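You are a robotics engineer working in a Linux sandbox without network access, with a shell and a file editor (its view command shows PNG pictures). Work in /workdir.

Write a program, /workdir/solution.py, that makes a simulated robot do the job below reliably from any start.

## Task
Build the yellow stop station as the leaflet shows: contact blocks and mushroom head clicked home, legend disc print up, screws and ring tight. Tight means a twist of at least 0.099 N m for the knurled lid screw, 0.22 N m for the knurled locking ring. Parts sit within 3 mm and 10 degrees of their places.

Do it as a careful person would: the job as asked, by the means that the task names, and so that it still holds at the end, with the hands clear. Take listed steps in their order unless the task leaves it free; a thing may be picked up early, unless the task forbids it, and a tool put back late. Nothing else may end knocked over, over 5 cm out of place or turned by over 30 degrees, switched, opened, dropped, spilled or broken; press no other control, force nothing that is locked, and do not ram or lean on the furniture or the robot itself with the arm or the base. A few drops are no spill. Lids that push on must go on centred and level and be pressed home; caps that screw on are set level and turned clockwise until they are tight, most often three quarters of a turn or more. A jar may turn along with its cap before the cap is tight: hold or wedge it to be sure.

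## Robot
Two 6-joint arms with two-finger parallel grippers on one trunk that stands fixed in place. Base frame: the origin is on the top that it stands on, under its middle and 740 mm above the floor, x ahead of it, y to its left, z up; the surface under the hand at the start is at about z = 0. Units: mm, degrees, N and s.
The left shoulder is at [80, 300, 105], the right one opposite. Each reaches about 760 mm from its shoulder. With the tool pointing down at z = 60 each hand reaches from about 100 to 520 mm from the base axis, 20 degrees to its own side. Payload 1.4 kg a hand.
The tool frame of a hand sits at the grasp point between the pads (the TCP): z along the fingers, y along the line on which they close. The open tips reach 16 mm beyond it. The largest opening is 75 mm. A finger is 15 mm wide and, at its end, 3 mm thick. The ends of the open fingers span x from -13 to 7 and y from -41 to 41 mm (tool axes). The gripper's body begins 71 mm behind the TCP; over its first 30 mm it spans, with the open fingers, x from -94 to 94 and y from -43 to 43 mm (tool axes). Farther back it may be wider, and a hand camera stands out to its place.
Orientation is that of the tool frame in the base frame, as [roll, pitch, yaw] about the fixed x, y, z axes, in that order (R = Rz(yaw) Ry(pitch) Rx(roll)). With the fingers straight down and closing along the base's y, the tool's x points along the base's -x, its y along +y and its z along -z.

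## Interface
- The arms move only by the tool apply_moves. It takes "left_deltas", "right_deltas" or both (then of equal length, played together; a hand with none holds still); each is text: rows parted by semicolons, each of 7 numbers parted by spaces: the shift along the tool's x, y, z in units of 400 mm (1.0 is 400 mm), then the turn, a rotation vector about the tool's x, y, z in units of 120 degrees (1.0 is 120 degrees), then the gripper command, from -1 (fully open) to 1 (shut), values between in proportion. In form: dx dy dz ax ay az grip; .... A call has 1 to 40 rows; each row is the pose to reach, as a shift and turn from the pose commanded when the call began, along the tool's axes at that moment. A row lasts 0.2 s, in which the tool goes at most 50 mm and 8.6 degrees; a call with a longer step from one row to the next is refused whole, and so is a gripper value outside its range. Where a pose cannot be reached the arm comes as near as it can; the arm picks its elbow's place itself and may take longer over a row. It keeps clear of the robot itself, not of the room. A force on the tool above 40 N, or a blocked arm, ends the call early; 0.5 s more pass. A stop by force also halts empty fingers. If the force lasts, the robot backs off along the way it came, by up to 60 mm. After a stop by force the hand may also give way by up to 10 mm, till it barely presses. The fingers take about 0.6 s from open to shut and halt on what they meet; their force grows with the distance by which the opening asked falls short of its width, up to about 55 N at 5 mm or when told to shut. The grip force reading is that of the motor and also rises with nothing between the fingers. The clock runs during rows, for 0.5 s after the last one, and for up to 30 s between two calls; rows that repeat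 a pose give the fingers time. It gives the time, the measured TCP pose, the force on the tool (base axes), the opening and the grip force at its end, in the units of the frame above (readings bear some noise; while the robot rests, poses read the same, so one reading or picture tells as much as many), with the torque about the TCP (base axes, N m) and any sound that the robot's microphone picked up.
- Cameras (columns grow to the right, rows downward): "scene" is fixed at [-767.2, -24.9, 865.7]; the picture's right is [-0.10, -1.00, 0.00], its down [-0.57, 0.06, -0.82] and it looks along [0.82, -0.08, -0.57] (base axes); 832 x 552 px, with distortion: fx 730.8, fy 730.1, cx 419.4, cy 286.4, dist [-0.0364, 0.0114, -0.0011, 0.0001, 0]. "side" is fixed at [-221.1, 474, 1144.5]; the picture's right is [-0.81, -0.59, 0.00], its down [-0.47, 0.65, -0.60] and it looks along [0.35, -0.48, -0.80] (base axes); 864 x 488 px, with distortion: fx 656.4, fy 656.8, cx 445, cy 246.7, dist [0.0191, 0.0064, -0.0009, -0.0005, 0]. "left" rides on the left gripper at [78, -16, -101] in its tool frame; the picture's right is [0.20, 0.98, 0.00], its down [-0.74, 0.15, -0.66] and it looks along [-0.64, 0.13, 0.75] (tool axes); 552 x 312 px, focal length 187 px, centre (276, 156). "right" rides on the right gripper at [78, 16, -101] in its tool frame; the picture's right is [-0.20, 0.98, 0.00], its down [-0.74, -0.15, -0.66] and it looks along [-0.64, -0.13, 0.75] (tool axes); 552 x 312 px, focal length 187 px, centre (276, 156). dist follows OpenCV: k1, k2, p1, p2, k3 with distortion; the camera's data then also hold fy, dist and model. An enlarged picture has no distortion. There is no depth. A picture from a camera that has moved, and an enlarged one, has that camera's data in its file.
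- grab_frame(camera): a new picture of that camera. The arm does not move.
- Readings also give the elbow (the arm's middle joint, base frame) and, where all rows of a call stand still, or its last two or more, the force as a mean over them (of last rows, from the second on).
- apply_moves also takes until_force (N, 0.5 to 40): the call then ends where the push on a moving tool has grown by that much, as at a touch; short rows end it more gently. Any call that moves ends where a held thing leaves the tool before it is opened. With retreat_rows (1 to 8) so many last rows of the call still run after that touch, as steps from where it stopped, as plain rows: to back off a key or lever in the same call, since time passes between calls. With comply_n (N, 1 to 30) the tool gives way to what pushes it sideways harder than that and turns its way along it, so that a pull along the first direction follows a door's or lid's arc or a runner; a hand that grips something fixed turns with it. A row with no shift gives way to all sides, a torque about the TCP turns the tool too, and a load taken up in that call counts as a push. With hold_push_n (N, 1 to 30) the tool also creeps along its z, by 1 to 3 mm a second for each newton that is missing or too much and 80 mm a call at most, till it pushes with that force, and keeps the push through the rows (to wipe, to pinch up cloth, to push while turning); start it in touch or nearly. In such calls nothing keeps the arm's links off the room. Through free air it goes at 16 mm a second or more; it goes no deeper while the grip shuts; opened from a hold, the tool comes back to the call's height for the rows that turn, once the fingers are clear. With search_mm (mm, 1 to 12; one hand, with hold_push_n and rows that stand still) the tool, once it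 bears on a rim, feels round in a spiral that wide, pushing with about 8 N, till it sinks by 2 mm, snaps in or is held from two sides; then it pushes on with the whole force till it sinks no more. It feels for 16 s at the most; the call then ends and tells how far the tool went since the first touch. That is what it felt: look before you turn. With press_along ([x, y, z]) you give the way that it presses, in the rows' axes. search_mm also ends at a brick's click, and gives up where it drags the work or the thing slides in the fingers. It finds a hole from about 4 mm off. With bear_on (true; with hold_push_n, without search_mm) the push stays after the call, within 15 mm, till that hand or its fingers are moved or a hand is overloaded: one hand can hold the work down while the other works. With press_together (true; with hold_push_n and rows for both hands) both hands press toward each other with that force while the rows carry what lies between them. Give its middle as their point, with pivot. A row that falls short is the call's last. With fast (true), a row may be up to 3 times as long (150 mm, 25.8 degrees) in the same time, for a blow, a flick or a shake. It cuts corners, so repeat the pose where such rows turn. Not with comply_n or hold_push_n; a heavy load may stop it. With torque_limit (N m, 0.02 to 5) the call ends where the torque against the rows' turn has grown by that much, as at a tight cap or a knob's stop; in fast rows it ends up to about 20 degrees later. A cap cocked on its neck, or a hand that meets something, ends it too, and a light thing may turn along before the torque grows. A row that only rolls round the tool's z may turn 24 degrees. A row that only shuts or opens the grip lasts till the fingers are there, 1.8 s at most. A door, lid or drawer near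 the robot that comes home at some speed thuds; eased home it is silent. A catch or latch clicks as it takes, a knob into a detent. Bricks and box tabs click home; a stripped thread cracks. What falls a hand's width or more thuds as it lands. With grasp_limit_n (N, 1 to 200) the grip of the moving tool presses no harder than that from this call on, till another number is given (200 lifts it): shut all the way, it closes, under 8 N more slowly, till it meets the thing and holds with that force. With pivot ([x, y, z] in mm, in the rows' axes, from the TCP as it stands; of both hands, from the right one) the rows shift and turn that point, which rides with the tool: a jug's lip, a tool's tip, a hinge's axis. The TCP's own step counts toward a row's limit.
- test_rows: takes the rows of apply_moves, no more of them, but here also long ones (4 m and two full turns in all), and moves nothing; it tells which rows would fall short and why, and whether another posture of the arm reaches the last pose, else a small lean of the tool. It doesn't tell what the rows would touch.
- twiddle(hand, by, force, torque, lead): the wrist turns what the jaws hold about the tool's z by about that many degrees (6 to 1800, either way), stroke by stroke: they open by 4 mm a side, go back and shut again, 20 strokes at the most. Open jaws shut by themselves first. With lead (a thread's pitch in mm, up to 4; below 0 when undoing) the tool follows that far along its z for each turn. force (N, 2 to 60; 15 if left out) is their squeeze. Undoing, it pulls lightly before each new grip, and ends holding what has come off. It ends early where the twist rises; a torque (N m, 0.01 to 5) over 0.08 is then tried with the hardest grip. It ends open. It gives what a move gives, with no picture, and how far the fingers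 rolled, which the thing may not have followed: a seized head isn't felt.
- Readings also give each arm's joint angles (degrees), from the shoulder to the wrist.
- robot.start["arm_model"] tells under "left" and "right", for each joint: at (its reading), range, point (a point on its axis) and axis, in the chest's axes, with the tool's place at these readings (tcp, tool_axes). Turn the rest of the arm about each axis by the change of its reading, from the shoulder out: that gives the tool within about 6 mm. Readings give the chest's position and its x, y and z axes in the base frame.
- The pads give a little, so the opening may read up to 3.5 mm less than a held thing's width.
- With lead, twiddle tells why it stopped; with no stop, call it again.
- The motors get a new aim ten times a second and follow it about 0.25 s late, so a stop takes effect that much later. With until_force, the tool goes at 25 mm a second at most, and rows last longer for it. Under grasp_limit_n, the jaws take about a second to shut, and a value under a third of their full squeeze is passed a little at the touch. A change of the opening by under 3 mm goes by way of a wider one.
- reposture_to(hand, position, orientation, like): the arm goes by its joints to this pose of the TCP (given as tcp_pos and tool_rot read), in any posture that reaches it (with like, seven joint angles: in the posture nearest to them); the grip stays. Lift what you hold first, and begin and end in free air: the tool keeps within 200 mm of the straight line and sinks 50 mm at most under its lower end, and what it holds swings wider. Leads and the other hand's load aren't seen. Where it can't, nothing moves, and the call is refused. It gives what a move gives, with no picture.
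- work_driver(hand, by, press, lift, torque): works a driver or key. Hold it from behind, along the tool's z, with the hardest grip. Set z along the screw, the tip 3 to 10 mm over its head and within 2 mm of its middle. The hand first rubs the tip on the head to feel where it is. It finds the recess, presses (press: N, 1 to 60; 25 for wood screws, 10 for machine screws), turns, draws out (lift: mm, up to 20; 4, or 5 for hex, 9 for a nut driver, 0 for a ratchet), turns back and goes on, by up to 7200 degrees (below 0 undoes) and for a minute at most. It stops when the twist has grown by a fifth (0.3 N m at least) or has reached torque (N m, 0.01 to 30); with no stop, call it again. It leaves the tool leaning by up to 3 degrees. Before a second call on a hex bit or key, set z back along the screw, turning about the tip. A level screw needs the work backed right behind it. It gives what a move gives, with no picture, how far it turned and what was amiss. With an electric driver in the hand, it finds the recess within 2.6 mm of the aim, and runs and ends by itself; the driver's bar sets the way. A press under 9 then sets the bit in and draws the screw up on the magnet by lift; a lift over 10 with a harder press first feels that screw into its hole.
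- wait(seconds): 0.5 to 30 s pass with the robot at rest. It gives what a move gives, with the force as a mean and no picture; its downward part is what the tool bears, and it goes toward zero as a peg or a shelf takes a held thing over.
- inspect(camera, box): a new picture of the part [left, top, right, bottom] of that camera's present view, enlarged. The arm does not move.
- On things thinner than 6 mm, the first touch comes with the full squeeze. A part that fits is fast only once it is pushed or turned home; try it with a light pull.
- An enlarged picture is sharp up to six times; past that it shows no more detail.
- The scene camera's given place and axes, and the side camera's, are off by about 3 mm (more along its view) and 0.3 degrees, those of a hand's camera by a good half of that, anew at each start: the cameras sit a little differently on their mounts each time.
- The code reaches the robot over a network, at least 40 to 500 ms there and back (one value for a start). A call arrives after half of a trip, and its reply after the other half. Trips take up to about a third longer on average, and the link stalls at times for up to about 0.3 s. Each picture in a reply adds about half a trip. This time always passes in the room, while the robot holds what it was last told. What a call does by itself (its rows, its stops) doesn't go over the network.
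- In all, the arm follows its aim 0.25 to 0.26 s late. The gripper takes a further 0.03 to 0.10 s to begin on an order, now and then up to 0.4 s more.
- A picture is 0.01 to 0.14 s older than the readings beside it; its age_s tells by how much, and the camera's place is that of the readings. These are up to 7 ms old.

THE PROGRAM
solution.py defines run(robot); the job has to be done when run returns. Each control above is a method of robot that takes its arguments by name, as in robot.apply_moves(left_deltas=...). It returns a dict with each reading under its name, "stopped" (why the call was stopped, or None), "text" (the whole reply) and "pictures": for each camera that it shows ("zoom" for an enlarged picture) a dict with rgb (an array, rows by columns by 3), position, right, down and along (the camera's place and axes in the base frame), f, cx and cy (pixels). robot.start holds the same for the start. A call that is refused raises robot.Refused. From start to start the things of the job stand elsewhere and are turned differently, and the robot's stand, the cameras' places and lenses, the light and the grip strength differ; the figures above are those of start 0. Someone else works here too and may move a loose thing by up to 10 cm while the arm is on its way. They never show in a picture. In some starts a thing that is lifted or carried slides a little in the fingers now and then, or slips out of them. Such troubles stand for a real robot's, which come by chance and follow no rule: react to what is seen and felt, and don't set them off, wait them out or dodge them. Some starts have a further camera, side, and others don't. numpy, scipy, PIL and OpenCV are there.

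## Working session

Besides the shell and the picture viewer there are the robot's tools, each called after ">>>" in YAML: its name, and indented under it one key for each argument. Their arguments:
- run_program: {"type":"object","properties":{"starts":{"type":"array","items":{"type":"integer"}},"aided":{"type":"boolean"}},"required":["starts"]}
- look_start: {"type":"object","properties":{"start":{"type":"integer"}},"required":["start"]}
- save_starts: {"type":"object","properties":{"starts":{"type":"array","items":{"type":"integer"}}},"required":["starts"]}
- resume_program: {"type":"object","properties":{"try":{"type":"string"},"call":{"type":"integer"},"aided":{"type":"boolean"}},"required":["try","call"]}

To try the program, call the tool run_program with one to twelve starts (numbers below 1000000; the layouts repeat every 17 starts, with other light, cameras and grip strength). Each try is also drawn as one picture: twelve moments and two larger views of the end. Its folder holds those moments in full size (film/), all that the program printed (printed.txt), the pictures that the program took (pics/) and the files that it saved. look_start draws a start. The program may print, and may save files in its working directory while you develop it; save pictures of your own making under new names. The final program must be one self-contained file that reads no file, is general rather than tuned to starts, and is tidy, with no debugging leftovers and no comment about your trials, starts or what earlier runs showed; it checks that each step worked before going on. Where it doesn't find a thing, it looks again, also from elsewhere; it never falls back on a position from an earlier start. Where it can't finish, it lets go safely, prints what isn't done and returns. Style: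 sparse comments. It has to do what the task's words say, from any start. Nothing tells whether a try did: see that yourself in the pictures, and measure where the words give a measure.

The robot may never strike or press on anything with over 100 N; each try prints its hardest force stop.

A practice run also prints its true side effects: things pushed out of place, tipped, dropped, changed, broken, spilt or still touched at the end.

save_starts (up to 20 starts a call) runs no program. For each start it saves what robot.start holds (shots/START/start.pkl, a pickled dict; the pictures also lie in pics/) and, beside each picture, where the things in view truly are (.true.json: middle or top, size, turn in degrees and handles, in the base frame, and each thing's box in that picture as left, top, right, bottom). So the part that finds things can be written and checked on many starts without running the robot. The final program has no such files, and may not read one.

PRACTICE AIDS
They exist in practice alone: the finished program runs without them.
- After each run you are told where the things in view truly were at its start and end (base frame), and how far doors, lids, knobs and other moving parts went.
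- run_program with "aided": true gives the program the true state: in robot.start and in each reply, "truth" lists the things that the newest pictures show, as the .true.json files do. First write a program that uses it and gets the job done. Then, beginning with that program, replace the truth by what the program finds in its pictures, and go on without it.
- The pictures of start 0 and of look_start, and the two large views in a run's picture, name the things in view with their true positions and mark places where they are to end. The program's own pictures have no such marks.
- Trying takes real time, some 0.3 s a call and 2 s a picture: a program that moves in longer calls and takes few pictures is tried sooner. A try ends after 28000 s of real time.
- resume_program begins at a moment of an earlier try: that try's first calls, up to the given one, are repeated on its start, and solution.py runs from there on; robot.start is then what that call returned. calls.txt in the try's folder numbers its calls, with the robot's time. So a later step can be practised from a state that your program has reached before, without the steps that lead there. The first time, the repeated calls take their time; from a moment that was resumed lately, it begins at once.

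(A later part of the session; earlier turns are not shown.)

```bash
cd /workdir && cat src/d_world.py src/e_arm.py
```

```text
# ---------------------------------------------------------------------------------------------- the estimate


class Trouble(Exception):
    """A step did not go as planned and may be tried again."""


class Missing(Trouble):
    """A thing was not found from any viewpoint."""


class Belief:
    """One Gaussian over all unknown offsets and twists."""

    def __init__(self):
        self.mean, self.covariance = np.zeros(0), np.zeros((0, 0))

    def add(self, sigmas):
        index = len(self.mean) + np.arange(len(sigmas))
        self.mean, self.covariance = np.pad(self.mean, (0, len(sigmas))), np.pad(self.covariance, (0, len(sigmas)))
        self.covariance[index, index] = np.square(sigmas)
        return index

    def fade(self, index, keep, covariance):
        self.mean[index] *= keep
        self.covariance[index] *= keep
        self.covariance[:, index] *= keep
        self.covariance[np.ix_(index, index)] += (1 - keep**2) * covariance

    def widen(self, index, covariance):
        self.covariance[np.ix_(index, index)] += covariance

    def matrix(self, terms):
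        J = np.zeros((6, len(self.mean)))
        for index, block in terms:
            J[:, index] += block
        return J

    def predict(self, terms):
        J = self.matrix(terms)
        return J @ self.covariance @ J.T + 1e-4 * np.eye(6)

    def observe(self, row, miss, sigma):
        pull = self.covariance @ row
        self.mean += pull * miss / (row @ pull + sigma**2)
        self.covariance -= np.outer(pull, pull) / (row @ pull + sigma**2)

    def update(self, terms, fit):
        before = self.predict(terms)
        gain = self.covariance @ self.matrix(terms).T @ inv(before)
        self.mean += gain @ untwist(inv(fit.guess) @ fit.pose)
        self.covariance -= gain @ (before - fit.covariance) @ gain.T
        self.covariance = (self.covariance + self.covariance.T) / 2


def between_pads(local, sigmas):
    """Covariance, in a held part's own axes, of errors that are given about the pads."""
    A = adjoint(inv(local) @ PADS)
    return A @ np.diag(np.square(sigmas)) @ A.T


class Thing:
    """fallen: it may lie any way up. askew: it doesn't rest squarely on the table."""

    def __init__(self, belief, kind):
        self.belief, self.kind, self.model, self.bodies = belief, kind, kind.model, kind.bodies
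        self.index, self.anchor, self.hand, self.last = belief.add(np.zeros(6)), None, None, None
        self.free = np.outer(*[[1, 1, 1, 1, 1, not kind.round]] * 2)
        self.fallen = self.askew = False

    def put(self, pose, covariance, hand=None, askew=False):
        self.anchor, self.hand, self.askew = pose, hand, askew
        self.belief.fade(self.index, 0, covariance * self.free)

    def loosen(self, covariance):
        self.belief.widen(self.index, covariance * self.free)

    def lose(self, fallen=False):
        self.last, self.anchor, self.hand = self.pose, None, None
        self.fallen |= fallen

    @property
    def lost(self):
        return self.anchor is None

    @property
    def leeway(self):
        """How it may have shifted unseen."""
        if self.hand:
            return self.free * between_pads(self.local, [2.5, 0.4, 2.5, 1.5, 7, 1.5])
        return self.free * (spread(self.pose, 3, 3, 8, 8) if self.askew else spread(self.pose, 4, 0.1, 0.1, 6))

    @property
    def local(self):
        """The pose in the hand that holds it, else in the base frame."""
        self.anchor = self.anchor @ twist(self.belief.mean[self.index])
        self.belief.mean[self.index] = 0
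        return self.anchor

    @property
    def pose(self):
        return self.hand.pose @ self.local if self.hand else self.local

    @property
    def middle(self):
        return move(self.pose, [self.model.middle])[0]


class Camera:
    """A fixed camera. Its true pose is the given one times a small unknown twist."""

    def __init__(self, world, name, sigmas=(3, 3, 8, 0.3, 0.3, 0.3)):
        self.world, self.belief, self.name = world, world.belief, name
        picture = world.robot.start["pictures"][name]
        self.given, self.whole, self.mount = picture_pose(picture), View(picture), self.belief.add(sigmas)
        self.tone = None

    @property
    def eye(self):
        return self.given @ twist(self.belief.mean[self.mount])

    def terms(self, pose, hand=None):
        """How the unknowns act on where a thing at this pose appears."""
        return [(self.mount, -adjoint(inv(pose) @ self.eye))]

    def shoot(self, low=0, high=1e4):
        """A picture enlarged on a box of pixels."""
        size = self.whole.size
        span = size * np.clip(((high - low) / size).max(), 1 / 6, 1)
        corner = np.clip((low + high - span) / 2, 0, size - span)
        reply = self.world.robot.inspect(camera=self.name, box=[int(round(v)) for v in (*corner, *(corner + span))])
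        return View(reply["pictures"]["zoom"])

    def shoot_at(self, points, border):
        X = move(inv(self.eye), points)
        pixels, border = self.whole.project(X), border * self.whole.focal / max(X[:, 2].mean(), 50) + 4
        return self.shoot(np.maximum(pixels.min(0) - border, 0), np.minimum(pixels.max(0) + border, self.whole.size))

    def doubt(self, thing):
        """By how many mm a thing may appear beside where it is expected."""
        spread = self.belief.predict(self.terms(thing.pose, thing.hand) + [(thing.index, np.eye(6))])[:3, :3]
        ray = inv(thing.pose)[:3] @ self.eye[:, 3]
        return np.sqrt(np.trace(spread) - ray @ spread @ ray / (ray @ ray))

    def around(self, *things):
        """Models and poses in the view of all but these things."""
        others = [(t.model, t.pose) for t in self.world.known() if t not in things]
        others += [(finger_model(arm.gap), arm.pose) for arm in self.world.arms]
        return [(model, inv(self.eye) @ pose) for model, pose in others]

    def behind(self, point, *things):
        """Where the ray through a point first meets the table or a thing other than these, and the material there."""
        eye = self.eye
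        ray = move(inv(eye), [point])
        hits = [(eye[2, 3] / (eye[2, 3] - point[2]), "table")]
        for model, pose in self.around(*things):
            depth, solid, _ = model.cast(pose, ray)
            hits.append((depth[0], model.solids[solid[0]].material))
        depth, material = min(hits)
        return move(eye, depth * ray)[0], material

    def loosen(self):
        """Allows for a larger error in where the camera is."""

    def measure(self, view, thing, start=None):
        """Fits the thing in the view, allowing that it has shifted, and updates the belief if it is there."""
        terms, strict = self.terms(thing.pose, thing.hand) + [(thing.index, np.eye(6))], self.belief.covariance.copy()
        guess, others = inv(self.eye) @ thing.pose, self.around(thing)
        start, blur = None if start is None else inv(self.eye) @ start, 0.8 if thing.hand else 0.2
        fit = first = Fit(view, thing.model, guess, self.belief.predict(terms), others, start, blur)
        if fit.support < 0.8 or fit.surprise > 4:
            thing.loosen(thing.leeway)
            if not thing.hand:
                self.loosen()
            loose = Fit(view, thing.model, guess, self.belief.predict(terms), others, start, blur)
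            if loose.support > fit.support + (-0.02 if fit.surprise > 4 else 0.15 if thing.hand else 0.07):
                fit = loose
        good = fit.support > thing.kind.least * (0.72 if thing.hand and fit is first else 1) and fit.surprise < 6
        if fit is first or not good:
            self.belief.covariance = strict
        if good:
            self.belief.update(terms, fit)
        debug_fit(self, view, thing, fit, good, fit is not first)  #dbg
        return good

    def view_of(self, *things, border=8.0):
        return self.shoot_at(np.concatenate([move(t.pose, t.model.points[t.model.sharp]) for t in things]), border)

    def best_of(self, view, thing, poses, covariance, handicaps=0.0):
        """Of the fits from several poses the best one, as its support and its pose."""
        others = self.around(thing)
        fits = [Fit(view, thing.model, seen, covariance, others, seen) for seen in inv(self.eye) @ np.array(poses)]
        log("    best_of", thing.kind.name, np.array([fit.support for fit in fits]))  #dbg
        fit = fits[np.argmax(np.array([fit.support for fit in fits]) - handicaps)]
        debug_fit(self, view, thing, fit, True)  #dbg
        return fit.support, self.eye @ fit.pose
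# ---------------------------------------------------------------------------------------------- the arms

SLACK = np.array([0.33, 0.5, 0.62, 0.47, 0.48, 0.42])  # how far friction lets each joint lag its command
STIFFNESS = np.radians([80, 80, 80, 10, 10, 10])  # N m a degree
ROCK = SLACK * [1, 1, -1, 1, 1, 1]
DRIFT = np.diag(np.square([0.7, 0.7, 0.7, 0.18, 0.18, 0.18]))  # what the arm's model leaves unexplained
PLAY = np.square([[0.12]])


def eased(length):
    """Shares of a way, one a row, that start and end gently and never step more than 1 / length."""
    rows = int(np.ceil(length + 1.5 * np.sqrt(min(length, 4)) + 0.2))
    speed = np.minimum(np.minimum(np.arange(1, rows + 1), np.arange(rows, 0, -1)), 3.0)
    return np.cumsum(speed) / speed.sum()


class Arm(Camera):
    """An arm with its hand camera. Poses are true ones; joint angles are those that the motors read."""

    def __init__(self, world, side):
        super().__init__(world, side, (1.7, 1.7, 5, 0.2, 0.2, 0.2))
        self.offsets, self.stand = self.belief.add([1.5, 1.2, 1.5, 2.5, 2.5, 3.5]), self.belief.add([10, 8, 7])
        self.sag, self.play, self.drift = self.belief.add([0.2]), self.belief.add([0.12]), self.belief.add(np.zeros(6))
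        self.belief.fade(self.drift, 0, DRIFT)
        self.joints, self.grip, self.load, self.chances = None, -1.0, None, 0
        self.met = self.clicked = False
        self.barred = []  # postures that proved hard to get to
        self.read(world.robot.start)
        self.command = forward(side, self.joints)
        self.bracket = inv(self.command) @ self.given

    def read(self, reply):
        self.reply = reply
        axes = Rotation.from_euler("xyz", reply[self.name + "_tool_rot"], degrees=True).as_matrix()
        joints = inverse(self.name, frame(axes, reply[self.name + "_tcp_pos"]))
        if self.joints is not None:
            self.belief.fade(self.drift, np.exp(-abs(joints - self.joints).sum() / 60 - 0.02), DRIFT)
            self.belief.fade(self.play, 0.3, PLAY)
        self.joints, self.gap = joints, reply[self.name + "_finger_gap"]

    def errors(self, q):
        x = self.belief.mean
        return x[self.offsets] + x[self.play] * np.eye(6)[0] + x[self.sag] * self.lever(q)

    @staticmethod
    def lever(q):
        return np.sin(np.radians(q[..., 1:2])) * 2 * np.eye(6)[1]

    @property
    def cargo(self):
        """Points all over the held part, in the tool frame."""
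        return move(self.load.local, self.load.kind.balls) if self.load else ()

    def pose_at(self, q):
        x = self.belief.mean
        return shift(*x[self.stand]) @ forward(self.name, q + self.errors(q)) @ twist(x[self.drift])

    def joints_for(self, pose):
        x = self.belief.mean
        q = inverse(self.name, shift(*-x[self.stand]) @ pose @ inv(twist(x[self.drift])))
        return q - self.errors(q)

    @property
    def pose(self):
        return self.pose_at(self.joints)

    @property
    def eye(self):
        return self.pose @ self.bracket @ twist(self.belief.mean[self.mount])

    def terms(self, pose, hand=None):
        if hand is self:
            return super().terms(pose)
        J = -jacobian(self.name, self.joints + self.errors(self.joints),
                      shift(*-self.belief.mean[self.stand]) @ pose)
        return super().terms(pose) + [
            (self.offsets, J), (self.play, J[:, :1]), (self.sag, J @ self.lever(self.joints)[:, None]),
            (self.stand, -np.eye(6, 3) @ pose[:3, :3].T), (self.drift, -adjoint(inv(pose) @ self.pose))]

    def loosen(self):
        self.belief.widen(self.drift, 10 * DRIFT)

    def find_fingers(self):
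        """Measures how the camera sits on the hand."""
        model, terms = finger_model(self.gap), self.terms(self.pose, self)
        view = self.shoot_at(move(self.pose, [(6, s * self.gap / 2, z) for s in (1, -1) for z in (12, -25)]), 12)
        fit = Fit(view, model, inv(self.eye) @ self.pose, self.belief.predict(terms))
        debug_fit(self, view, None, fit, fit.support > 0.7)  #dbg
        if fit.support > 0.7:
            self.belief.update(terms, fit)
        return fit.support > 0.7

    def send(self, path, **options):
        """Commands joint angles, one set a row. Tells whether all rows were played."""
        if np.isnan(path).any():
            raise Trouble("a pose is out of reach")
        robot, gap = self.world.robot, untwist(inv(self.command) @ forward(self.name, path[0]))
        lead_in = int(max(norm(gap[:3]) / 40, norm(gap[3:]) / 7.5) / (3 if options.get("fast") else 1))
        path = np.r_[np.linspace(self.commanded, path[0], lead_in + 2)[1:-1], path]
        for k in range(0, len(path), 40):
            poses = forward(self.name, path[k:k + 40])
            rows = [np.r_[untwist(inv(self.command) @ M) / np.repeat([400, 120], 3), self.grip] for M in poses]
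            text = ";".join(" ".join(f"{v:.6f}" for v in row) for row in rows)
            try:
                self.read(robot.apply_moves(**{self.name + "_deltas": text}, **options))
            except robot.Refused as refusal:
                raise Trouble(f"a move was refused: {refusal}") from refusal
            text = self.reply["text"]
            self.clicked |= bool(re.search(r"heard:.*(snap|click)", text))
            self.world.popped |= bool(re.search(r"heard:.*pop", text))
            self.barred += [self.joints] * ("would meet" in text)
            played = not self.reply["stopped"] and "out of reach" not in text
            self.command = poses[-1] if played else forward(self.name, self.joints)
            debug_send(self, played)  #dbg
            if self.load and (self.gap < 1 or "left the tool" in text):
                thing, self.load = self.load, None
                thing.lose(fallen=True)
                raise Trouble(f"the {thing.kind.name} slipped out of the fingers")
            if not played:
                return False
        return True

    @property
    def commanded(self):
        return inverse(self.name, self.command)

    def rows_along(self, path, speed=1.0):
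        """Rows along densely spaced joint angles, each joint commanded ahead by its friction."""
        poses = forward(self.name, path)
        steps = np.maximum(norm(np.diff(poses[:, :3, 3], axis=0), axis=1) / 38,
                           norm(np.diff(poses[:, :3, :3], axis=0), axis=(1, 2)) / 0.15)
        way = np.r_[0, np.cumsum(np.maximum(steps, abs(np.diff(path, axis=0)).max(1) / 9) / speed + 1e-9)]
        rows = np.stack([np.interp(eased(way[-1]) * way[-1], way, angles) for angles in path.T], 1)
        return rows + SLACK * np.tanh(np.diff(rows, axis=0, prepend=path[:1]) / 0.05)

    def learn(self, goal):
        """Puts half of what a free move has missed down to sag, which later commands then make up for."""
        self.command = forward(self.name, self.commanded + 0.5 * np.clip(self.joints - goal, -2 * SLACK, 2 * SLACK))

    def line(self, start, end):
        path = self.joints_for(np.array([blend(start, end, share) for share in np.linspace(0, 1, 12)]))
        if np.isnan(path).any():
            raise Trouble("a pose is out of reach")
        return np.clip(path, LOWEST + 0.8, HIGHEST - 0.8)

    def glide(self, *poses, speed=0.4):
        """Moves the tool along straight lines through the poses."""
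        lines = [self.line(a, b) for a, b in zip((self.pose,) + poses, poses)]
        if self.send(np.concatenate([self.rows_along(line, speed) for line in lines])):
            self.learn(lines[-1][-1])

    def settle(self, pose, rows=12):
        """Rocks the joints about a nearby pose, less and less, so that friction leaves them in its middle."""
        goal = np.clip(self.joints_for(pose), LOWEST + 1, HIGHEST - 1)
        swing = np.linspace(1.7, 0.7, rows) * (-1)**np.arange(rows)
        if self.send(goal + np.r_[swing, 0][:, None] * ROCK):
            self.learn(goal)

    def travel(self, goal, gap=None):
        """Goes round whatever is in the way to a pose or to joint angles, with the fingers at a gap."""
        goal = self.joints_for(goal) if np.ndim(goal) == 2 else goal
        if np.isnan(goal).any():
            raise Trouble("a pose is out of reach")
        path = Space(self.world, self).route(np.clip(goal, LOWEST + 1, HIGHEST - 1), self.gap, self.cargo)
        if not self.send(self.rows_along(path, 0.7 if self.load else 1.0)):
            raise Trouble("the arm was stopped on its way")
        self.learn(path[-1])
        if gap is not None and not self.load:
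            self.open(gap)

    def sink(self, pose, speed=12.0):
        """Moves slowly to a pose with rocking joints, so that what the hand holds can find its own way."""
        path, rows = self.line(self.pose, pose), 4 + int(norm((pose - self.pose)[:3, 3]) / (0.2 * speed))
        shares = np.minimum(np.arange(1, rows + 1) / (rows - 3), 1)
        path = np.stack([np.interp(shares, np.linspace(0, 1, len(path)), angles) for angles in path.T], 1)
        path += 0.5 * SLACK * np.tanh((path[-1] - path[0]) / 0.3)
        return self.send(np.r_[path + 0.9 * (-1)**np.arange(rows)[:, None] * ROCK, path[-1:]])

    def lowest_tip(self, pose):
        return min(move(pose, list(itertools.product((6, -6), (self.gap / 2, -self.gap / 2), [TIP]))), key=lambda p: p[2])

    def feel_table(self, pose):
        """Touches the table under a pose with the fingertips, which tells how high the hand is."""
        for depth in (3, 6):
            played = self.sink(shift(z=-depth - self.lowest_tip(pose)[2]) @ pose)
            tip = self.lowest_tip(self.pose)
            log("  table", depth, tip[2])  #dbg
            if not played or tip[2] > 3:
                return
            if tip[2] > 1.5 - depth:
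                return self.belief.observe(self.belief.matrix(self.terms(shift(*tip))[1:])[2], tip[2], 0.3)

    def lead(self, point, force):
        """How far the commands have to run ahead of the joints to press straight down on a point."""
        J = jacobian(self.name, self.joints + self.errors(self.joints), shift(*point - self.belief.mean[self.stand]))
        return -force / 1000 * np.degrees(J[2]) / STIFFNESS

    def press(self, point, force):
        """Presses on a point that the tool already bears on, then lets up to a light push."""
        start, lead = self.commanded, self.lead(point, force)
        lead += SLACK * np.tanh(lead)
        shares = np.r_[np.linspace(0.12, 1, 8), 1, 1][:, None]
        self.send(np.clip(start + shares * (self.joints + lead - start), LOWEST, HIGHEST))
        log("  press", force, "F", self.reply.get(self.name + "_mean force"), "z %.1f" % self.pose[2, 3], sounds(self.reply))  #dbg
        self.send(np.linspace(self.commanded, self.joints + 0.3 * lead, 4)[1:])

    def open(self, gap):
        grip = float(np.clip(1 - gap / 37.5, -1, 1))
        if grip != self.grip:
            self.grip = grip
            self.send([self.commanded])

    def shut(self, force=200):
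        self.grip = 1.0
        self.send([self.commanded], grasp_limit_n=force)
```

```bash
cd /workdir && cat src/g_planning.py src/z_debug.py
```

```text
# ---------------------------------------------------------------------------------------------- planning

# Balls that cover an arm: the link that carries each, its place there and its radius.
ARM_BALLS = np.array([
    (0, 0, 0, -60, 42), (1, 0, 0, 0, 50), (1, 0, 0, 90, 40), (1, 0, 0, 180, 40), (2, 0, 0, 0, 52), (2, 45, 0, 55, 50),
    (2, 120, 0, 60, 36), (2, 180, 0, 60, 36), (3, 0, 0, 0, 44), (4, 0, 0, 0, 42), (4, 0, 0, 55, 42),
    (6, -44, 0, -120, 41), (6, 84, 16, -107, 22), (6, 25, 8, -107, 14), (6, 55, 12, -107, 14)]
    + [(6, x, y, -80, 23) for x in (-76, -44, -12) for y in (-30, 0, 30)])
FINGER_BALLS = np.array([(x, r + inner, z, r) for z, front, back, count, inner, r in (
    (12.6, 4.7, -4.7, 3, 0, 1.5), (6, 4.3, -9.5, 3, 0, 2), (-2, 3.6, -15.5, 3, 0, 2.6), (-12, 2.8, -23.5, 4, 0.5, 3.6),
    (-25, 0, -35, 3, 0.5, 6.5), (-42, -3, -50, 3, 0.5, 11), (-58, -7, -65, 3, 0.5, 14))
    for x in np.linspace(front, back, count)])
MAST = [post(60, 0, 50), post(48, 50, 110), post(32, 0, 520, shift(z=90) @ turn("y", -21))]
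FOOTINGS = [slab(19, 102, y - 110, y + 110, 0, 58) for y in (300, -300)]  # as the robot keeps clear of them
HOME, TUCKED = np.array([0.0, -15, 100, 68, 90, 0]), np.array([0.0, -27, 119, 66, 90, 0])
STRETCHED = 22  # the elbow's angle at which the arm has next to no reach left
FAR = 20.0


def arm_balls(arm, q, gap, load=()):
    """Centres and radii of the balls that cover an arm in some postures, and the points that it carries."""
    frames = shift(*arm.belief.mean[arm.stand]) @ links(arm.name, q + arm.errors(q))
    places = np.c_[ARM_BALLS[:, 1:4] * [1, 1 if arm.name == "right" else -1, 1], np.ones(len(ARM_BALLS))]
    centres = [np.einsum("nsij,sj->nsi", frames[:, ARM_BALLS[:, 0], :3], places)]
    finger = FINGER_BALLS[:, :3] + np.reshape(gap, (-1, 1, 1)) * [0, 0.5, 0]
    centres += [move(frames[:, 6], points) for points in (finger, finger * [1, -1, 1], np.reshape(load, (-1, 3)))]
    return np.concatenate(centres, 1), np.r_[ARM_BALLS[:, 4], np.tile(FINGER_BALLS[:, 3], 2), np.ones(len(load))]


class Space:
    """The room that one arm has to move in."""

    def __init__(self, world, arm, without=()):
        self.arm, other = arm, world.other(arm)
        centres, radii = arm_balls(other, other.joints[None], other.gap)
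        bodies = MAST + FOOTINGS + [Body(shift(*c), np.zeros(3), 0, r + 10) for c, r in zip(centres[0], radii) if r > 4]
        for thing in world.known():
            if thing.hand is not arm and thing not in without:
                bodies += carried(thing.bodies, thing.pose)
        poses, self.half, self.corner, self.ball = (np.array(column) for column in zip(*bodies))
        self.centres, self.axes = poses[:, :3, 3], poses[:, :3, :3]

    def distance(self, centres, radii):
        """From each ball to the nearest body, up to FAR."""
        bound = norm(self.half, axis=1) + self.ball + FAR
        squares = (centres**2).sum(1)[:, None] - 2 * centres @ self.centres.T + (self.centres**2).sum(1)
        i, j = np.nonzero(squares < (bound + radii[:, None])**2)
        d = abs(np.einsum("ni,nij->nj", centres[i] - self.centres[j], self.axes[j])) - self.half[j]
        flat = d[:, :2] + self.corner[j, None]
        d = np.c_[norm(np.maximum(flat, 0), axis=1) + np.minimum(flat.max(1), 0) - self.corner[j], d[:, 2]]
        gaps = np.full(len(centres), FAR)
        np.minimum.at(gaps, i, norm(np.maximum(d, 0), axis=1) + np.minimum(d.max(1), 0) - self.ball[j] - radii[i])
        return gaps

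    def clearance(self, q, gap, load=()):
        gap, gaps = np.broadcast_to(gap, len(q)), [np.zeros(0)]
        for k in range(0, len(q), 100):
            centres, radii = arm_balls(self.arm, q[k:k + 100], gap[k:k + 100], load)
            own = norm(centres[:, 11:, None] - centres[:, None, :4], axis=3) - radii[11:, None] - radii[:4]
            centres, radii = centres[:, 2:], radii[2:]
            room = self.distance(centres.reshape(-1, 3), np.tile(radii, len(centres))).reshape(len(centres), -1)
            height = centres[..., 2] - radii + 2.5 * (radii < 2.1)  # the fingertips may touch the table
            gaps.append(np.minimum(np.minimum(room, height).min(1), own.min((1, 2)) - 5))
        return np.concatenate(gaps)

    def strain(self, ways, gap):
        """How awkward each way is; a way is a few tool poses, the first one at the work. inf if it can't be gone."""
        q = self.arm.joints_for(ways)
        margin = np.minimum(np.minimum(q - LOWEST, HIGHEST - q).min(2), (q[..., 2] - STRETCHED) / 2).min(0)
        cost, k = np.full(len(margin), np.inf), np.flatnonzero(margin > 2)
        gap, clear = np.broadcast_to(gap, len(margin)), np.full(len(margin), FAR)
        for step in q:
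            clear[k] = np.minimum(clear[k], self.clearance(step[k], gap[k]))
            k = k[clear[k] > 0.7]
        cost[k] = 4 * np.exp(-margin[k] / 5) + 3 * np.exp(-clear[k] / 1.5) + ((q[0, k, 4:] - [90, 0])**2) @ [2e-4, 3e-5]
        cost[k] += 20 * np.exp((STRETCHED - q[:, k, 2].min(0)) / 6)
        for joints in self.arm.barred:
            cost[k] += 12 * np.exp(-((q[:, k] - joints)**2).sum(2).min(0) / 200)
        return cost

    def route(self, goal, gap, load=()):
        """Densely spaced joint angles from where the arm is to the goal."""
        start, rng = self.arm.joints, np.random.default_rng(0)
        ends = self.clearance(np.array([start, goal]), gap, load)
        lifts = [[q + share * (HOME - q) * [0, 1, 1, 1, 1, 0] for share in (0, 0.15, 0.3, 0.6, 1)] for q in (start, goal)]
        detours = [(a, b) for a in lifts[0] for b in lifts[1]]
        detours.sort(key=lambda via: abs(np.diff([start, *via, goal], axis=0))[:, :4].sum())
        for _ in range(150):
            scatter = rng.normal(size=(2, 6)) * [15, 15, 15, 20, 15, 25] * rng.random()
            detours.append(np.clip([lift[rng.integers(5)] for lift in lifts] + scatter, LOWEST + 20, HIGHEST - 3))
        best, best_path = -np.inf, None
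        for via in detours:
            corners = np.array([start, *via, goal])
            path = np.concatenate([np.linspace(a, b, 1 + int(abs((b - a) * [1, 1, 1, 1, 0.6, 0.3]).max() / 1.2), False)
                                   for a, b in zip(corners, corners[1:])] + [[goal]])
            tips = forward(self.arm.name, path)[:, :3, 3]
            wanted = np.minimum(ends[:, None] - 1 + 0.12 * norm(tips - tips[[0, -1], None], axis=2), 14).min(0)
            spare = (self.clearance(path, gap, load) - wanted).min()
            if spare > best:
                best, best_path = spare, path
            if spare >= 0:
                break
        if best < -4 or ends[1] < -2:
            self.arm.barred.append(goal)
            raise Trouble("there is no free way for the arm")
        return best_path


def approach(poses, rise=12.0, back=30.0):
    return np.stack([poses, shift(z=rise / 2) @ poses, shift(z=rise) @ poses, shift(z=rise) @ poses @ shift(z=-back)])


def leaning(poses):
    return np.degrees(np.arctan2(-poses[..., 2, 0], -poses[..., 2, 2]))


def bent(tools, skew, up, gap, give):
    """Tool poses turned about the vertical through the pads, raised, and drawn back till the tips clear the table."""
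    pads = (tools @ PADS)[..., :3, 3].T
    tools = shift(z=up) @ shift(*pads) @ turn("z", skew) @ shift(*-pads) @ tools
    x, y, z, height = (tools @ shift(z=TIP))[..., 2, :].T
    back = np.clip((6 * abs(x) + (gap / 2 + 3) * abs(y) - height - 0.5) / np.hypot(x, z), 0, give) / np.hypot(x, z)
    return tools @ shift(back * x, 0, back * z)


def opening(grasp, skew=0):
    return min(grasp.width + 10 + 19 * np.tan(np.radians(abs(skew))), 75)


# Heights above a place: where the fingers let go, where the part can first touch, and where it is well clear.
Place = collections.namedtuple("Place", "pose release entry clear lean force")
# Ways to bend a grasp that doesn't fit as it is: degrees to turn it about the vertical and mm to raise it.
MAKESHIFTS = [(s * skew, 0) for skew in (8, 15, 25, 35, 45, 55, 65) for s in (1, -1)]
MAKESHIFTS += [(skew, up) for skew in (0, 15, -15) for up in (2, 4, 6)] + [(0, 0)]
LET_FALL = 5  # from how high a part may be let go over the table


def grasp_costs(space, kind, grasps, poses, place=None, makeshift=None):
    """For each pose of a part, each grasp and each of the part's like turns, the cost of holding it so."""
    skew, up = makeshift or (0, 0)
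    tools = poses[:, None, None] @ kind.turns @ np.array([g.pose for g in grasps])[:, None]
    cost = 14 * abs(tools[..., 2, 1]) + [[g.cost / 2 + abs(skew) / 10 + 1.5 * up if abs(skew) <= g.skew and up < g.width / 2
                                          else np.inf] for g in grasps]
    gaps = np.zeros(cost.shape) + [[g.width + 5 if place else opening(g, skew)] for g in grasps]
    gives = np.zeros(cost.shape) + [[g.give] for g in grasps]
    usable = (abs(tools[..., 2, 1]) < (0.75 if makeshift else 0.1)) & (tools[..., 2, 2] < -0.5) & (cost < np.inf)
    if place:
        usable &= [[g.cost < ROUGH] for g in grasps]
        cost += np.polyval([1.5, 0, 1, 0], np.square((leaning(tools) - place.lean) / 20))
        ways = approach(shift(z=place.release) @ tools[usable], place.clear - place.release, 0)
    else:
        cost += np.square((leaning(tools) - 10) / 50)
        ways = approach(bent(tools[usable], skew, up, gaps[usable], gives[usable]))
    cost[usable] += np.max([space.strain(ways, gaps[usable] - less) for less in ((0, 6) if place else (0,))], 0)
    return np.where(usable, cost, np.inf)


def fitting_costs(space, kind, grasps, places, makeshift=None):
    """For each place, grasp and like turn, the cost of putting a part in."""
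    station = space.arm.world.station.pose
    costs = [grasp_costs(space, kind, grasps, (station @ place.pose)[None], place, makeshift)[0] for place in places]
    return np.array(costs) + norm(station[:3, 3] - SHOULDER[space.arm.name]) / 100


def free_spots(world, thing, count=6):
    """Places on the table, well apart, where a part can be set down."""
    hull = ConvexHull(world.ground).equations
    grid = np.stack(np.meshgrid(np.arange(60, 520, 12.0), np.arange(-500, 500, 12.0), [14.0]), -1).reshape(-1, 3)
    grid = grid[(grid[:, :2] @ hull[:, :2].T + hull[:, 2]).max(1) < -15]
    size = norm(move(thing.kind.rests[0], thing.kind.balls)[:, :2], axis=1).max()
    space = Space(world, world.arms[0], [thing])
    room = space.distance(grid, np.full(len(grid), size + 15)) + 15
    reach = np.array([norm((grid - SHOULDER[arm.name])[:, :2], axis=1) for arm in world.arms])
    merit = np.where(room > 6, room - abs(reach - 270).min(0) / 8, -np.inf)
    spots = []
    for bonus in [-reach.max(0) / 3] + [0] * (count - 1):
        if merit.max() > -np.inf:
            spots.append(grid[(merit + bonus).argmax(), :2])
            merit[norm(grid[:, :2] - spots[-1], axis=1) < 90] = -np.inf
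    return spots


def stopovers(world, thing, spaces, ends):
    """Poses on the table, the costs for each arm and grasp of putting a part there, and of the rest of the way."""
    kind = thing.kind
    rests = [rest for rest in kind.rests if kind.bottom(rest) < 1][:None if thing.fallen else 1]
    poses = np.array([shift(*spot) @ yaw @ rest for spot in free_spots(world, thing, 4 if len(rests) > 1 else 6)
                      for rest in rests for yaw in kind.yaws(rest, 22.5)])
    if not len(poses):
        raise Trouble("there is no room on the table")
    picks, falls = (np.stack([grasp_costs(space, kind, kind.grasps, shift(z=up) @ poses).min(2) for space in spaces], 1)
                    for up in (0, LET_FALL))
    puts = np.minimum(picks, falls + 2)
    hops = np.array([(pick + puts).min((1, 2)) for pick in picks])
    hops += norm(poses[:, None, :2, 3] - poses[:, :2, 3], axis=2) / 300
    rest = (picks + ends).min((1, 2))
    for _ in range(3):
        rest = np.minimum(rest, (hops + rest + 5).min(1))
    return poses, puts, rest + 5 + norm(poses[:, :2, 3] - thing.pose[:2, 3], axis=1) / 300


def choose_grasp(world, thing, places):
    """How the cheapest way to one of the places begins: arm, grasp, makeshift, and whether it leads straight there."""
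    kind, spaces = thing.kind, [Space(world, arm, [thing]) for arm in world.arms]
    ends = np.array([fitting_costs(space, kind, kind.grasps, places).min((0, 2)) for space in spaces])
    for variants in ([None], [None] + MAKESHIFTS):
        picks = np.array([[grasp_costs(space, kind, kind.grasps, thing.pose[None], None, variant)[0]
                           + 2 * (not space.arm.met) + 4 * bool(variant) for space in spaces] for variant in variants])
        picks += world.whims(picks.shape[:3])[..., None]
        if picks.min() < 9:
            break
    total = (picks[0].min(2) + ends)[None]
    if picks.min() < np.inf and not total.min() < ends.min() + 7:
        _, puts, rest = stopovers(world, thing, spaces, ends)
        total = np.r_[total, [picks.min((0, 3)) + (puts + np.minimum(rest, 99)[:, None, None]).min(0)]]
    if total.min() == np.inf:
        raise Trouble(f"no grasp brings the {kind.name} to its place")
    detour, side, index = np.unravel_index(total.argmin(), total.shape)
    picks = picks[:None if detour else 1, side, index]
    variant, like = np.unravel_index(picks.argmin(), picks.shape)
    grasp = kind.grasps[index]._replace(pose=kind.turns[like] @ kind.grasps[index].pose)
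    log("  plan", kind.name, thing.pose[:3, 3], world.arms[side].name, "total %.1f" % total.min(), "via table" if detour else "direct", "lean %.0f" % leaning(thing.pose @ grasp.pose), "w", grasp.width, grasp.cost, variants[variant], "tilt %.2f" % (thing.pose @ grasp.pose)[2, 1], "up", thing.pose[2, :3], "askew" * thing.askew)  #dbg
    return world.arms[side], grasp, variants[variant] or (0, 0), not detour


def choose_place(world, arm, places):
    """The place that the held part is best put in, and in which of its like turns."""
    held = [Grasp(inv(arm.load.local), arm.gap)]
    costs = fitting_costs(Space(world, arm), arm.load.kind, held, places, (0, 0))[:, 0]
    index, like = np.unravel_index((costs + world.whims(costs.shape) / 2).argmin(), costs.shape)
    log("  target", index, "%.1f" % costs.min())  #dbg
    return (places[index], arm.load.kind.turns[like]) if costs.min() < 22 else (None, None)


def choose_stopover(world, arm, places):
    """A pose on the table for the held part. If it is held so that no rest can be reached, any low pose."""
    thing, kind, space = arm.load, arm.load.kind, Space(world, arm)
    spaces, held = [Space(world, either, [thing]) for either in world.arms], [Grasp(inv(thing.local), arm.gap)]
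    ends = np.array([fitting_costs(either, kind, kind.grasps, places).min((0, 2)) for either in spaces])
    poses, _, rest = stopovers(world, thing, spaces, ends)
    anyhow = np.array([shift(*spot) @ pinch(2, azimuth, 12) @ thing.local
                       for spot in free_spots(world, thing) for azimuth in (-45, 0, 45)])
    anyhow = shift(z=np.maximum(2 - kind.bottom(anyhow), 0)) @ anyhow
    poses = np.concatenate([poses, shift(z=LET_FALL) @ poses, anyhow])
    rest = np.r_[np.minimum(rest, 99), np.minimum(rest, 99) + 2, np.full(len(anyhow), 90)]
    costs = grasp_costs(space, kind, held, poses, None, (0, 0))[:, 0] + rest[:, None]
    index, like = np.unravel_index(costs.argmin(), costs.shape)
    log("  target table", poses[index][:3, 3], "up", poses[index][2, :3], "%.1f" % costs.min(), "rest %.1f" % rest[index])  #dbg
    if costs.min() == np.inf:
        raise Trouble(f"the {kind.name} can't be set down as it is held")
    return poses[index] @ kind.turns[like]
import pickle, time, os
from PIL import Image
np.set_printoptions(precision=2, suppress=True, linewidth=220)
DBG = dict(n=0, log=None, save=True)
def log(*a):
    if DBG['log'] is None: DBG['log'] = open('log.txt', 'w', buffering=1)
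    print(*a, file=DBG['log'])
def overlay(view, fit):
    im = (255 * (view.rgb / 255.)**0.7).astype(np.uint8); o = fit.outline
    if len(o.points):
        ok = (o.strength * np.exp(-0.5 * (o.misses(fit.pose) / 1.5)**4)).max(1) if hasattr(o, 'found') else np.zeros(len(o.points))
        for (x, y), s in zip(np.round(o.pixels(fit.pose)).astype(int), ok):
            if 0 <= y < im.shape[0] and 0 <= x < im.shape[1]: im[y, x] = (0, 255, 0) if s > 0.4 else (255, 0, 255)
    return im
def debug_fit(cam, view, thing, fit, good, loose=False):
    DBG['n'] += 1; name = thing.kind.name if thing else 'fingers'
    log('  fit%03d' % DBG['n'], cam.name, name + ('(held)' if thing and thing.hand else ''), ('ok' if good else 'BAD')+' LOOSE'*int(loose), 's=%.2f z=%.1f len=%d' % (fit.support, fit.surprise, fit.length), untwist(inv(fit.guess) @ fit.pose), truth_error(cam, thing), pure_depth(cam, view, thing))
    if DBG['save']:
        os.makedirs('fits', exist_ok=True); im = overlay(view, fit)
        cv2.putText(im, '%d %s %.2f' % (DBG['n'], name, fit.support), (3, 14), 0, 0.5, (255, 0, 0), 1)
        Image.fromarray(im).save('fits/%03d.jpg' % DBG['n'], quality=92, subsampling=0)
def debug_send(arm, played):
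    if played and sounds(arm.reply): log('  SOUND', arm.name, arm.reply['clock'], sounds(arm.reply))
    if not played: log('  STOP', arm.name, arm.reply['clock'], arm.reply['stopped'], [l for l in arm.reply['text'].split('\n') if 'reach' in l], arm.reply[arm.name + '_contact_force'])
def sounds(r):
    return [l for l in r['text'].split('\n') if not l.startswith(('left', 'right', 'clock', 'chest', 'stops so'))]
import sys, types
class Counting:
    def __init__(s, robot): s.r = robot; s.n = 0; s.start = robot.start; s.Refused = robot.Refused
    def __getattr__(s, k):
        f = getattr(s.r, k)
        def g(**a):
            s.n += 1; s.last = f(**a); return s.last
        return g
class _P(pickle.Pickler):
    def persistent_id(s, o):
        if isinstance(o, Counting): return ('robot',)
        if isinstance(o, (Kind, Place, type, types.FunctionType)):
            for k, v in globals().items():
                if v is o and (k.isupper() or getattr(v, '__module__', 0) == Kind.__module__): return ('g', k)
                if isinstance(v, list) and k.isupper():
                    for i, u in enumerate(v):
                        if u is o: return ('l', k, i)
def checkpoint(w, name, *extra):
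    n = w.robot.n
    with open('ck_%d.pkl' % n, 'wb') as f: _P(f).dump((w, n, extra))
    log('CHECKPOINT', n, name, 't=%.0f' % max(a.reply['clock'] for a in w.arms))
def restore(robot):
    class U(pickle.Unpickler):
        def persistent_load(s, p): return robot if p[0] == 'robot' else globals()[p[1]] if p[0] == 'g' else globals()[p[1]][p[2]]
    w, robot.n, extra = U(open(open('/workdir/dev/resume.txt').read().strip(), 'rb')).load()
    for a in w.arms: a.barred = getattr(a, 'barred', [])
    if not hasattr(w, 'popped'): w.popped, w.latched = False, []
    if not hasattr(w, 'rng'):
        w.setbacks, w.rng = 0, np.random.default_rng(0)
        for t in w.things: t.fallen = t.askew = False
    return (w,) + extra
def debug_hunch(view, kind, score, fit, eye):
    P = eye @ fit.pose
    if DBG.get('hunch'): log('      hunch', kind.name, P[:3, 3], 'up %.1f yaw %.0f' % (P[2, 2], np.degrees(np.arctan2(P[1, 1], P[0, 1])) - 90), 'tpl %.2f sup %.2f' % (score, fit.support))
def debug_recognise(cam, view, kind, spot, others, pose, merit, rest):
    log('    rec', cam.name, kind.name, spot, 'merit %.2f' % merit, *([] if pose is None else [pose[:3, 3], 'up', pose[2, :3], 'ASKEW' * (rest is None)]))
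    if DBG.get('rec'):
        os.makedirs('rec', exist_ok=True); DBG['r'] = DBG.get('r', 0) + 1
        pic = dict(rgb=view.rgb, f=view.focal, cx=view.centre[0] + .5, cy=view.centre[1] + .5)
        pickle.dump((cam.name, pic, cam.eye, cam.tone, kind.name, spot, [([(s.points, s.material, s.weight, s.crease) for s in m.solids], p) for m, p in others[-2:]], merit), open('rec/%03d.pkl' % DBG['r'], 'wb'))
def start_number(): return int(os.getcwd().split('start')[-1])
def debug_world(robot):
    if robot.start.get('clock', 0) > 0 or 'pictures' not in robot.start or 'scene' not in robot.start['pictures']: return restore(robot)[0]
def debug_setup(w):
    if os.path.exists('/workdir/dev/noside') and start_number() % 2 == 0: w.fixed = w.fixed[:1]
    DBG['depth'] = DBG['dump'] = os.path.exists('/workdir/dev/dump')
    log('START', start_number(), 'layout', start_number() % 17, [c.name for c in w.fixed])
def debug_survey(w):
    exec(open('/workdir/dev/stub.py').read(), globals()); compare(w); checkpoint(w, 'survey')

def run(robot):
    robot = Counting(robot); world = debug_world(robot)
    if world is None: world = World(robot); debug_setup(world)
    try:
        if not any(arm.met for arm in world.arms): insist(world, survey, tries=3); debug_survey(world)
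        assemble(world)
    except Trouble as trouble: print("Not done", trouble, len(world.filled))
    except Exception:
        import traceback; log('CRASH', traceback.format_exc()); print('CRASH')
    stand_clear(world)
    log("END", len(world.filled), "t=%.0f" % max(arm.reply["clock"] for arm in world.arms), "cpu %.0f" % time.process_time(), "rss %.0f" % (__import__("resource").getrusage(0).ru_maxrss / 1e3))

NAMES = {'base': 'base', 'lid': 'station lid', 'red block': 'block', 'green block': 'block', 'grommet': 'grommet', 'screw': 'lid screw', 'ring': 'ring', 'mushroom head': 'mushroom', 'legend disc': 'disc', 'holder': 'holder'}
CENTRES = {'base': 24, 'lid': 30, 'red block': 22, 'green block': 22, 'grommet': 9.4, 'screw': -10, 'ring': 5, 'mushroom head': 10.7, 'legend disc': 1, 'holder': 17.5}
def truth_error(cam, thing):
    """estimate minus truth, as (along the level ray, across, up), and tilts"""
    T = getattr(cam.world.robot, 'last', {}).get('truth')
    if not T or thing is None: return ''
    T = T if isinstance(T, list) else T.get('things', T)
    c = move(thing.pose, [(0, 0, CENTRES[thing.kind.name])])[0]
    T = [t for t in T if NAMES[thing.kind.name] in t['name']]
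    if not T: return ''
    t = min(T, key=lambda t: norm(c - t['centre'])); d = c - t['centre']; r = (c - cam.eye[:3, 3])[:2]; r /= norm(r)
    return 'ERR %5.1f %5.1f %5.1f tilt %.1f/%s' % (d[:2] @ r, d[1] * r[0] - d[0] * r[1], d[2], np.degrees(np.arccos(min(thing.pose[2, 2], 1))), t['tilt'])

def pure_depth(cam, view, thing):
    """where the picture alone puts the thing along the ray, relative to the estimate"""
    if thing is None or thing.lost or not DBG.get('depth'): return ''
    guess = inv(cam.eye) @ thing.pose; ray = (guess @ shift(*thing.model.middle))[:3, 3] @ guess[:3, :3]; d = norm(ray); ray = ray / d
    C = np.diag(np.square([0.7, 0.7, 0.7, 0.3, 0.3, 0.3])); C[:3, :3] += 100 * np.outer(ray, ray)
    f = Fit(view, thing.model, guess, C, cam.around(thing), guess); e = untwist(inv(guess) @ f.pose)
    if DBG.get('dump'):
        os.makedirs('dump', exist_ok=True); T = getattr(cam.world.robot, 'last', {}).get('truth')
        pic = dict(rgb=view.rgb, f=view.focal, cx=view.centre[0] + .5, cy=view.centre[1] + .5)
        ser = lambda m: [(s.points, s.material, s.weight, s.crease) for s in m.solids]
        near = [(ser(m), p) for m, p in cam.around(thing) if norm(p[:3, 3]) < 300]
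        pickle.dump(dict(pic=pic, eye=cam.eye, name=thing.kind.name, held=bool(thing.hand), model=ser(thing.model), pose=thing.pose, others=near, truth=T, cam=cam.name, t=cam.world.robot.n), open('dump/%03d.pkl' % DBG['n'], 'wb'))
    return 'DEPTH %.0f %+.1f +-%.1f' % (d, e[:3] @ ray, np.sqrt(ray @ f.covariance[:3, :3] @ ray))
```

```bash
cd /workdir && ls runs | tail -12 && cat dev/S.sh && dev/S.sh 2009 200 | tail -30; cat dev/resume.txt
```

```text
041_start1111
041_start1114
042_start2006
042_start2007
042_start2008
042_start2009
042_start2010
042_start2011
042_start2012
042_start2013
043_start0
044_start0
#!/bin/bash
# S.sh start : events only
d=$(ls -d /workdir/runs/*_start$1 | tail -1)
grep 'TROUBLE\|SOUND\|lowered\|  table\|STOP.*force\|BAD\|held.*LOOSE\|END\|CRASH\|wring\|  height' $d/log.txt | sed 's/stopped in row//; s/  */ /g; s/\[ /[/g' | cut -c1-${2:-120}
 lowered 11.5 [-0.12 -0. 12.47 -0.03 -0.2 0.04] False
 height grommet 0.90 [0.01 -0.05 0.11 -0.01 0.45 -0.02]
 height grommet 0.91 [-0.01 0.06 -0. -0.11 0.5 -0.13]
 lowered 11.5 [0.69 0.05 12.51 -0.12 -0.42 0.02] False
 height grommet 0.96 [-0.47 0.3 0.67 -0.07 -1.07 -0.36]
 height grommet 0.95 [-0.11 0.27 -0.24 -0.03 -0.78 -0.44]
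 lowered 0 [0.23 0.34 -0.66 0.16 0.19 0.13] False
 table 3 0.02028398601450121
 lowered 25.6 [0.47 -0.76 23.25 0.22 0.58 -0.55] False
 lowered 14 [0.58 -0.98 12.66 -0.04 -0.03 0.16] False
 height screw 0.52 [0.23 -0.12 1.35 0.17 -0.75 0.01]
 wring [0.07 0.18 0.15 0.26 0.17 0.32] z 93.2
 height screw 0.91 [0.03 -0.41 1.91 -0.64 0.74 0.08]
 table 3 -0.5939036122381918
 table 3 1.0365425802499804
 lowered 25.6 [0.47 -0.76 25.64 -0.09 -0.45 -0.21] False
 lowered 14 [0.68 -0.39 13.48 0.52 0.02 -0.55] False
 height screw 0.71 [0.06 0.02 3.32 -0.06 -0.04 0.01]
 wring [0.05 0.1 0.08 0.15 0.11 0.16 0.25 0.15 0.14 0.15 0.12 0.15 0.19 0.25 0.22] z 93.2
 height screw 0.53 [0.15 -0.08 0.38 0.07 -0.13 -0.02]
TROUBLE the legend disc slipped out of the fingers t=845
TROUBLE no grasp brings the legend disc to its place t=849
TROUBLE no grasp brings the legend disc to its place t=849
TROUBLE no grasp brings the legend disc to its place t=849
TROUBLE no grasp brings the legend disc to its place t=849
TROUBLE no grasp brings the legend disc to its place t=849
TROUBLE no grasp brings the legend disc to its place t=849
TROUBLE no grasp brings the legend disc to its place t=849
TROUBLE no grasp brings the legend disc to its place t=849
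END 8 t=879 cpu 96 rss 228
/workdir/runs/036_start1116/ck_412.pkl
```

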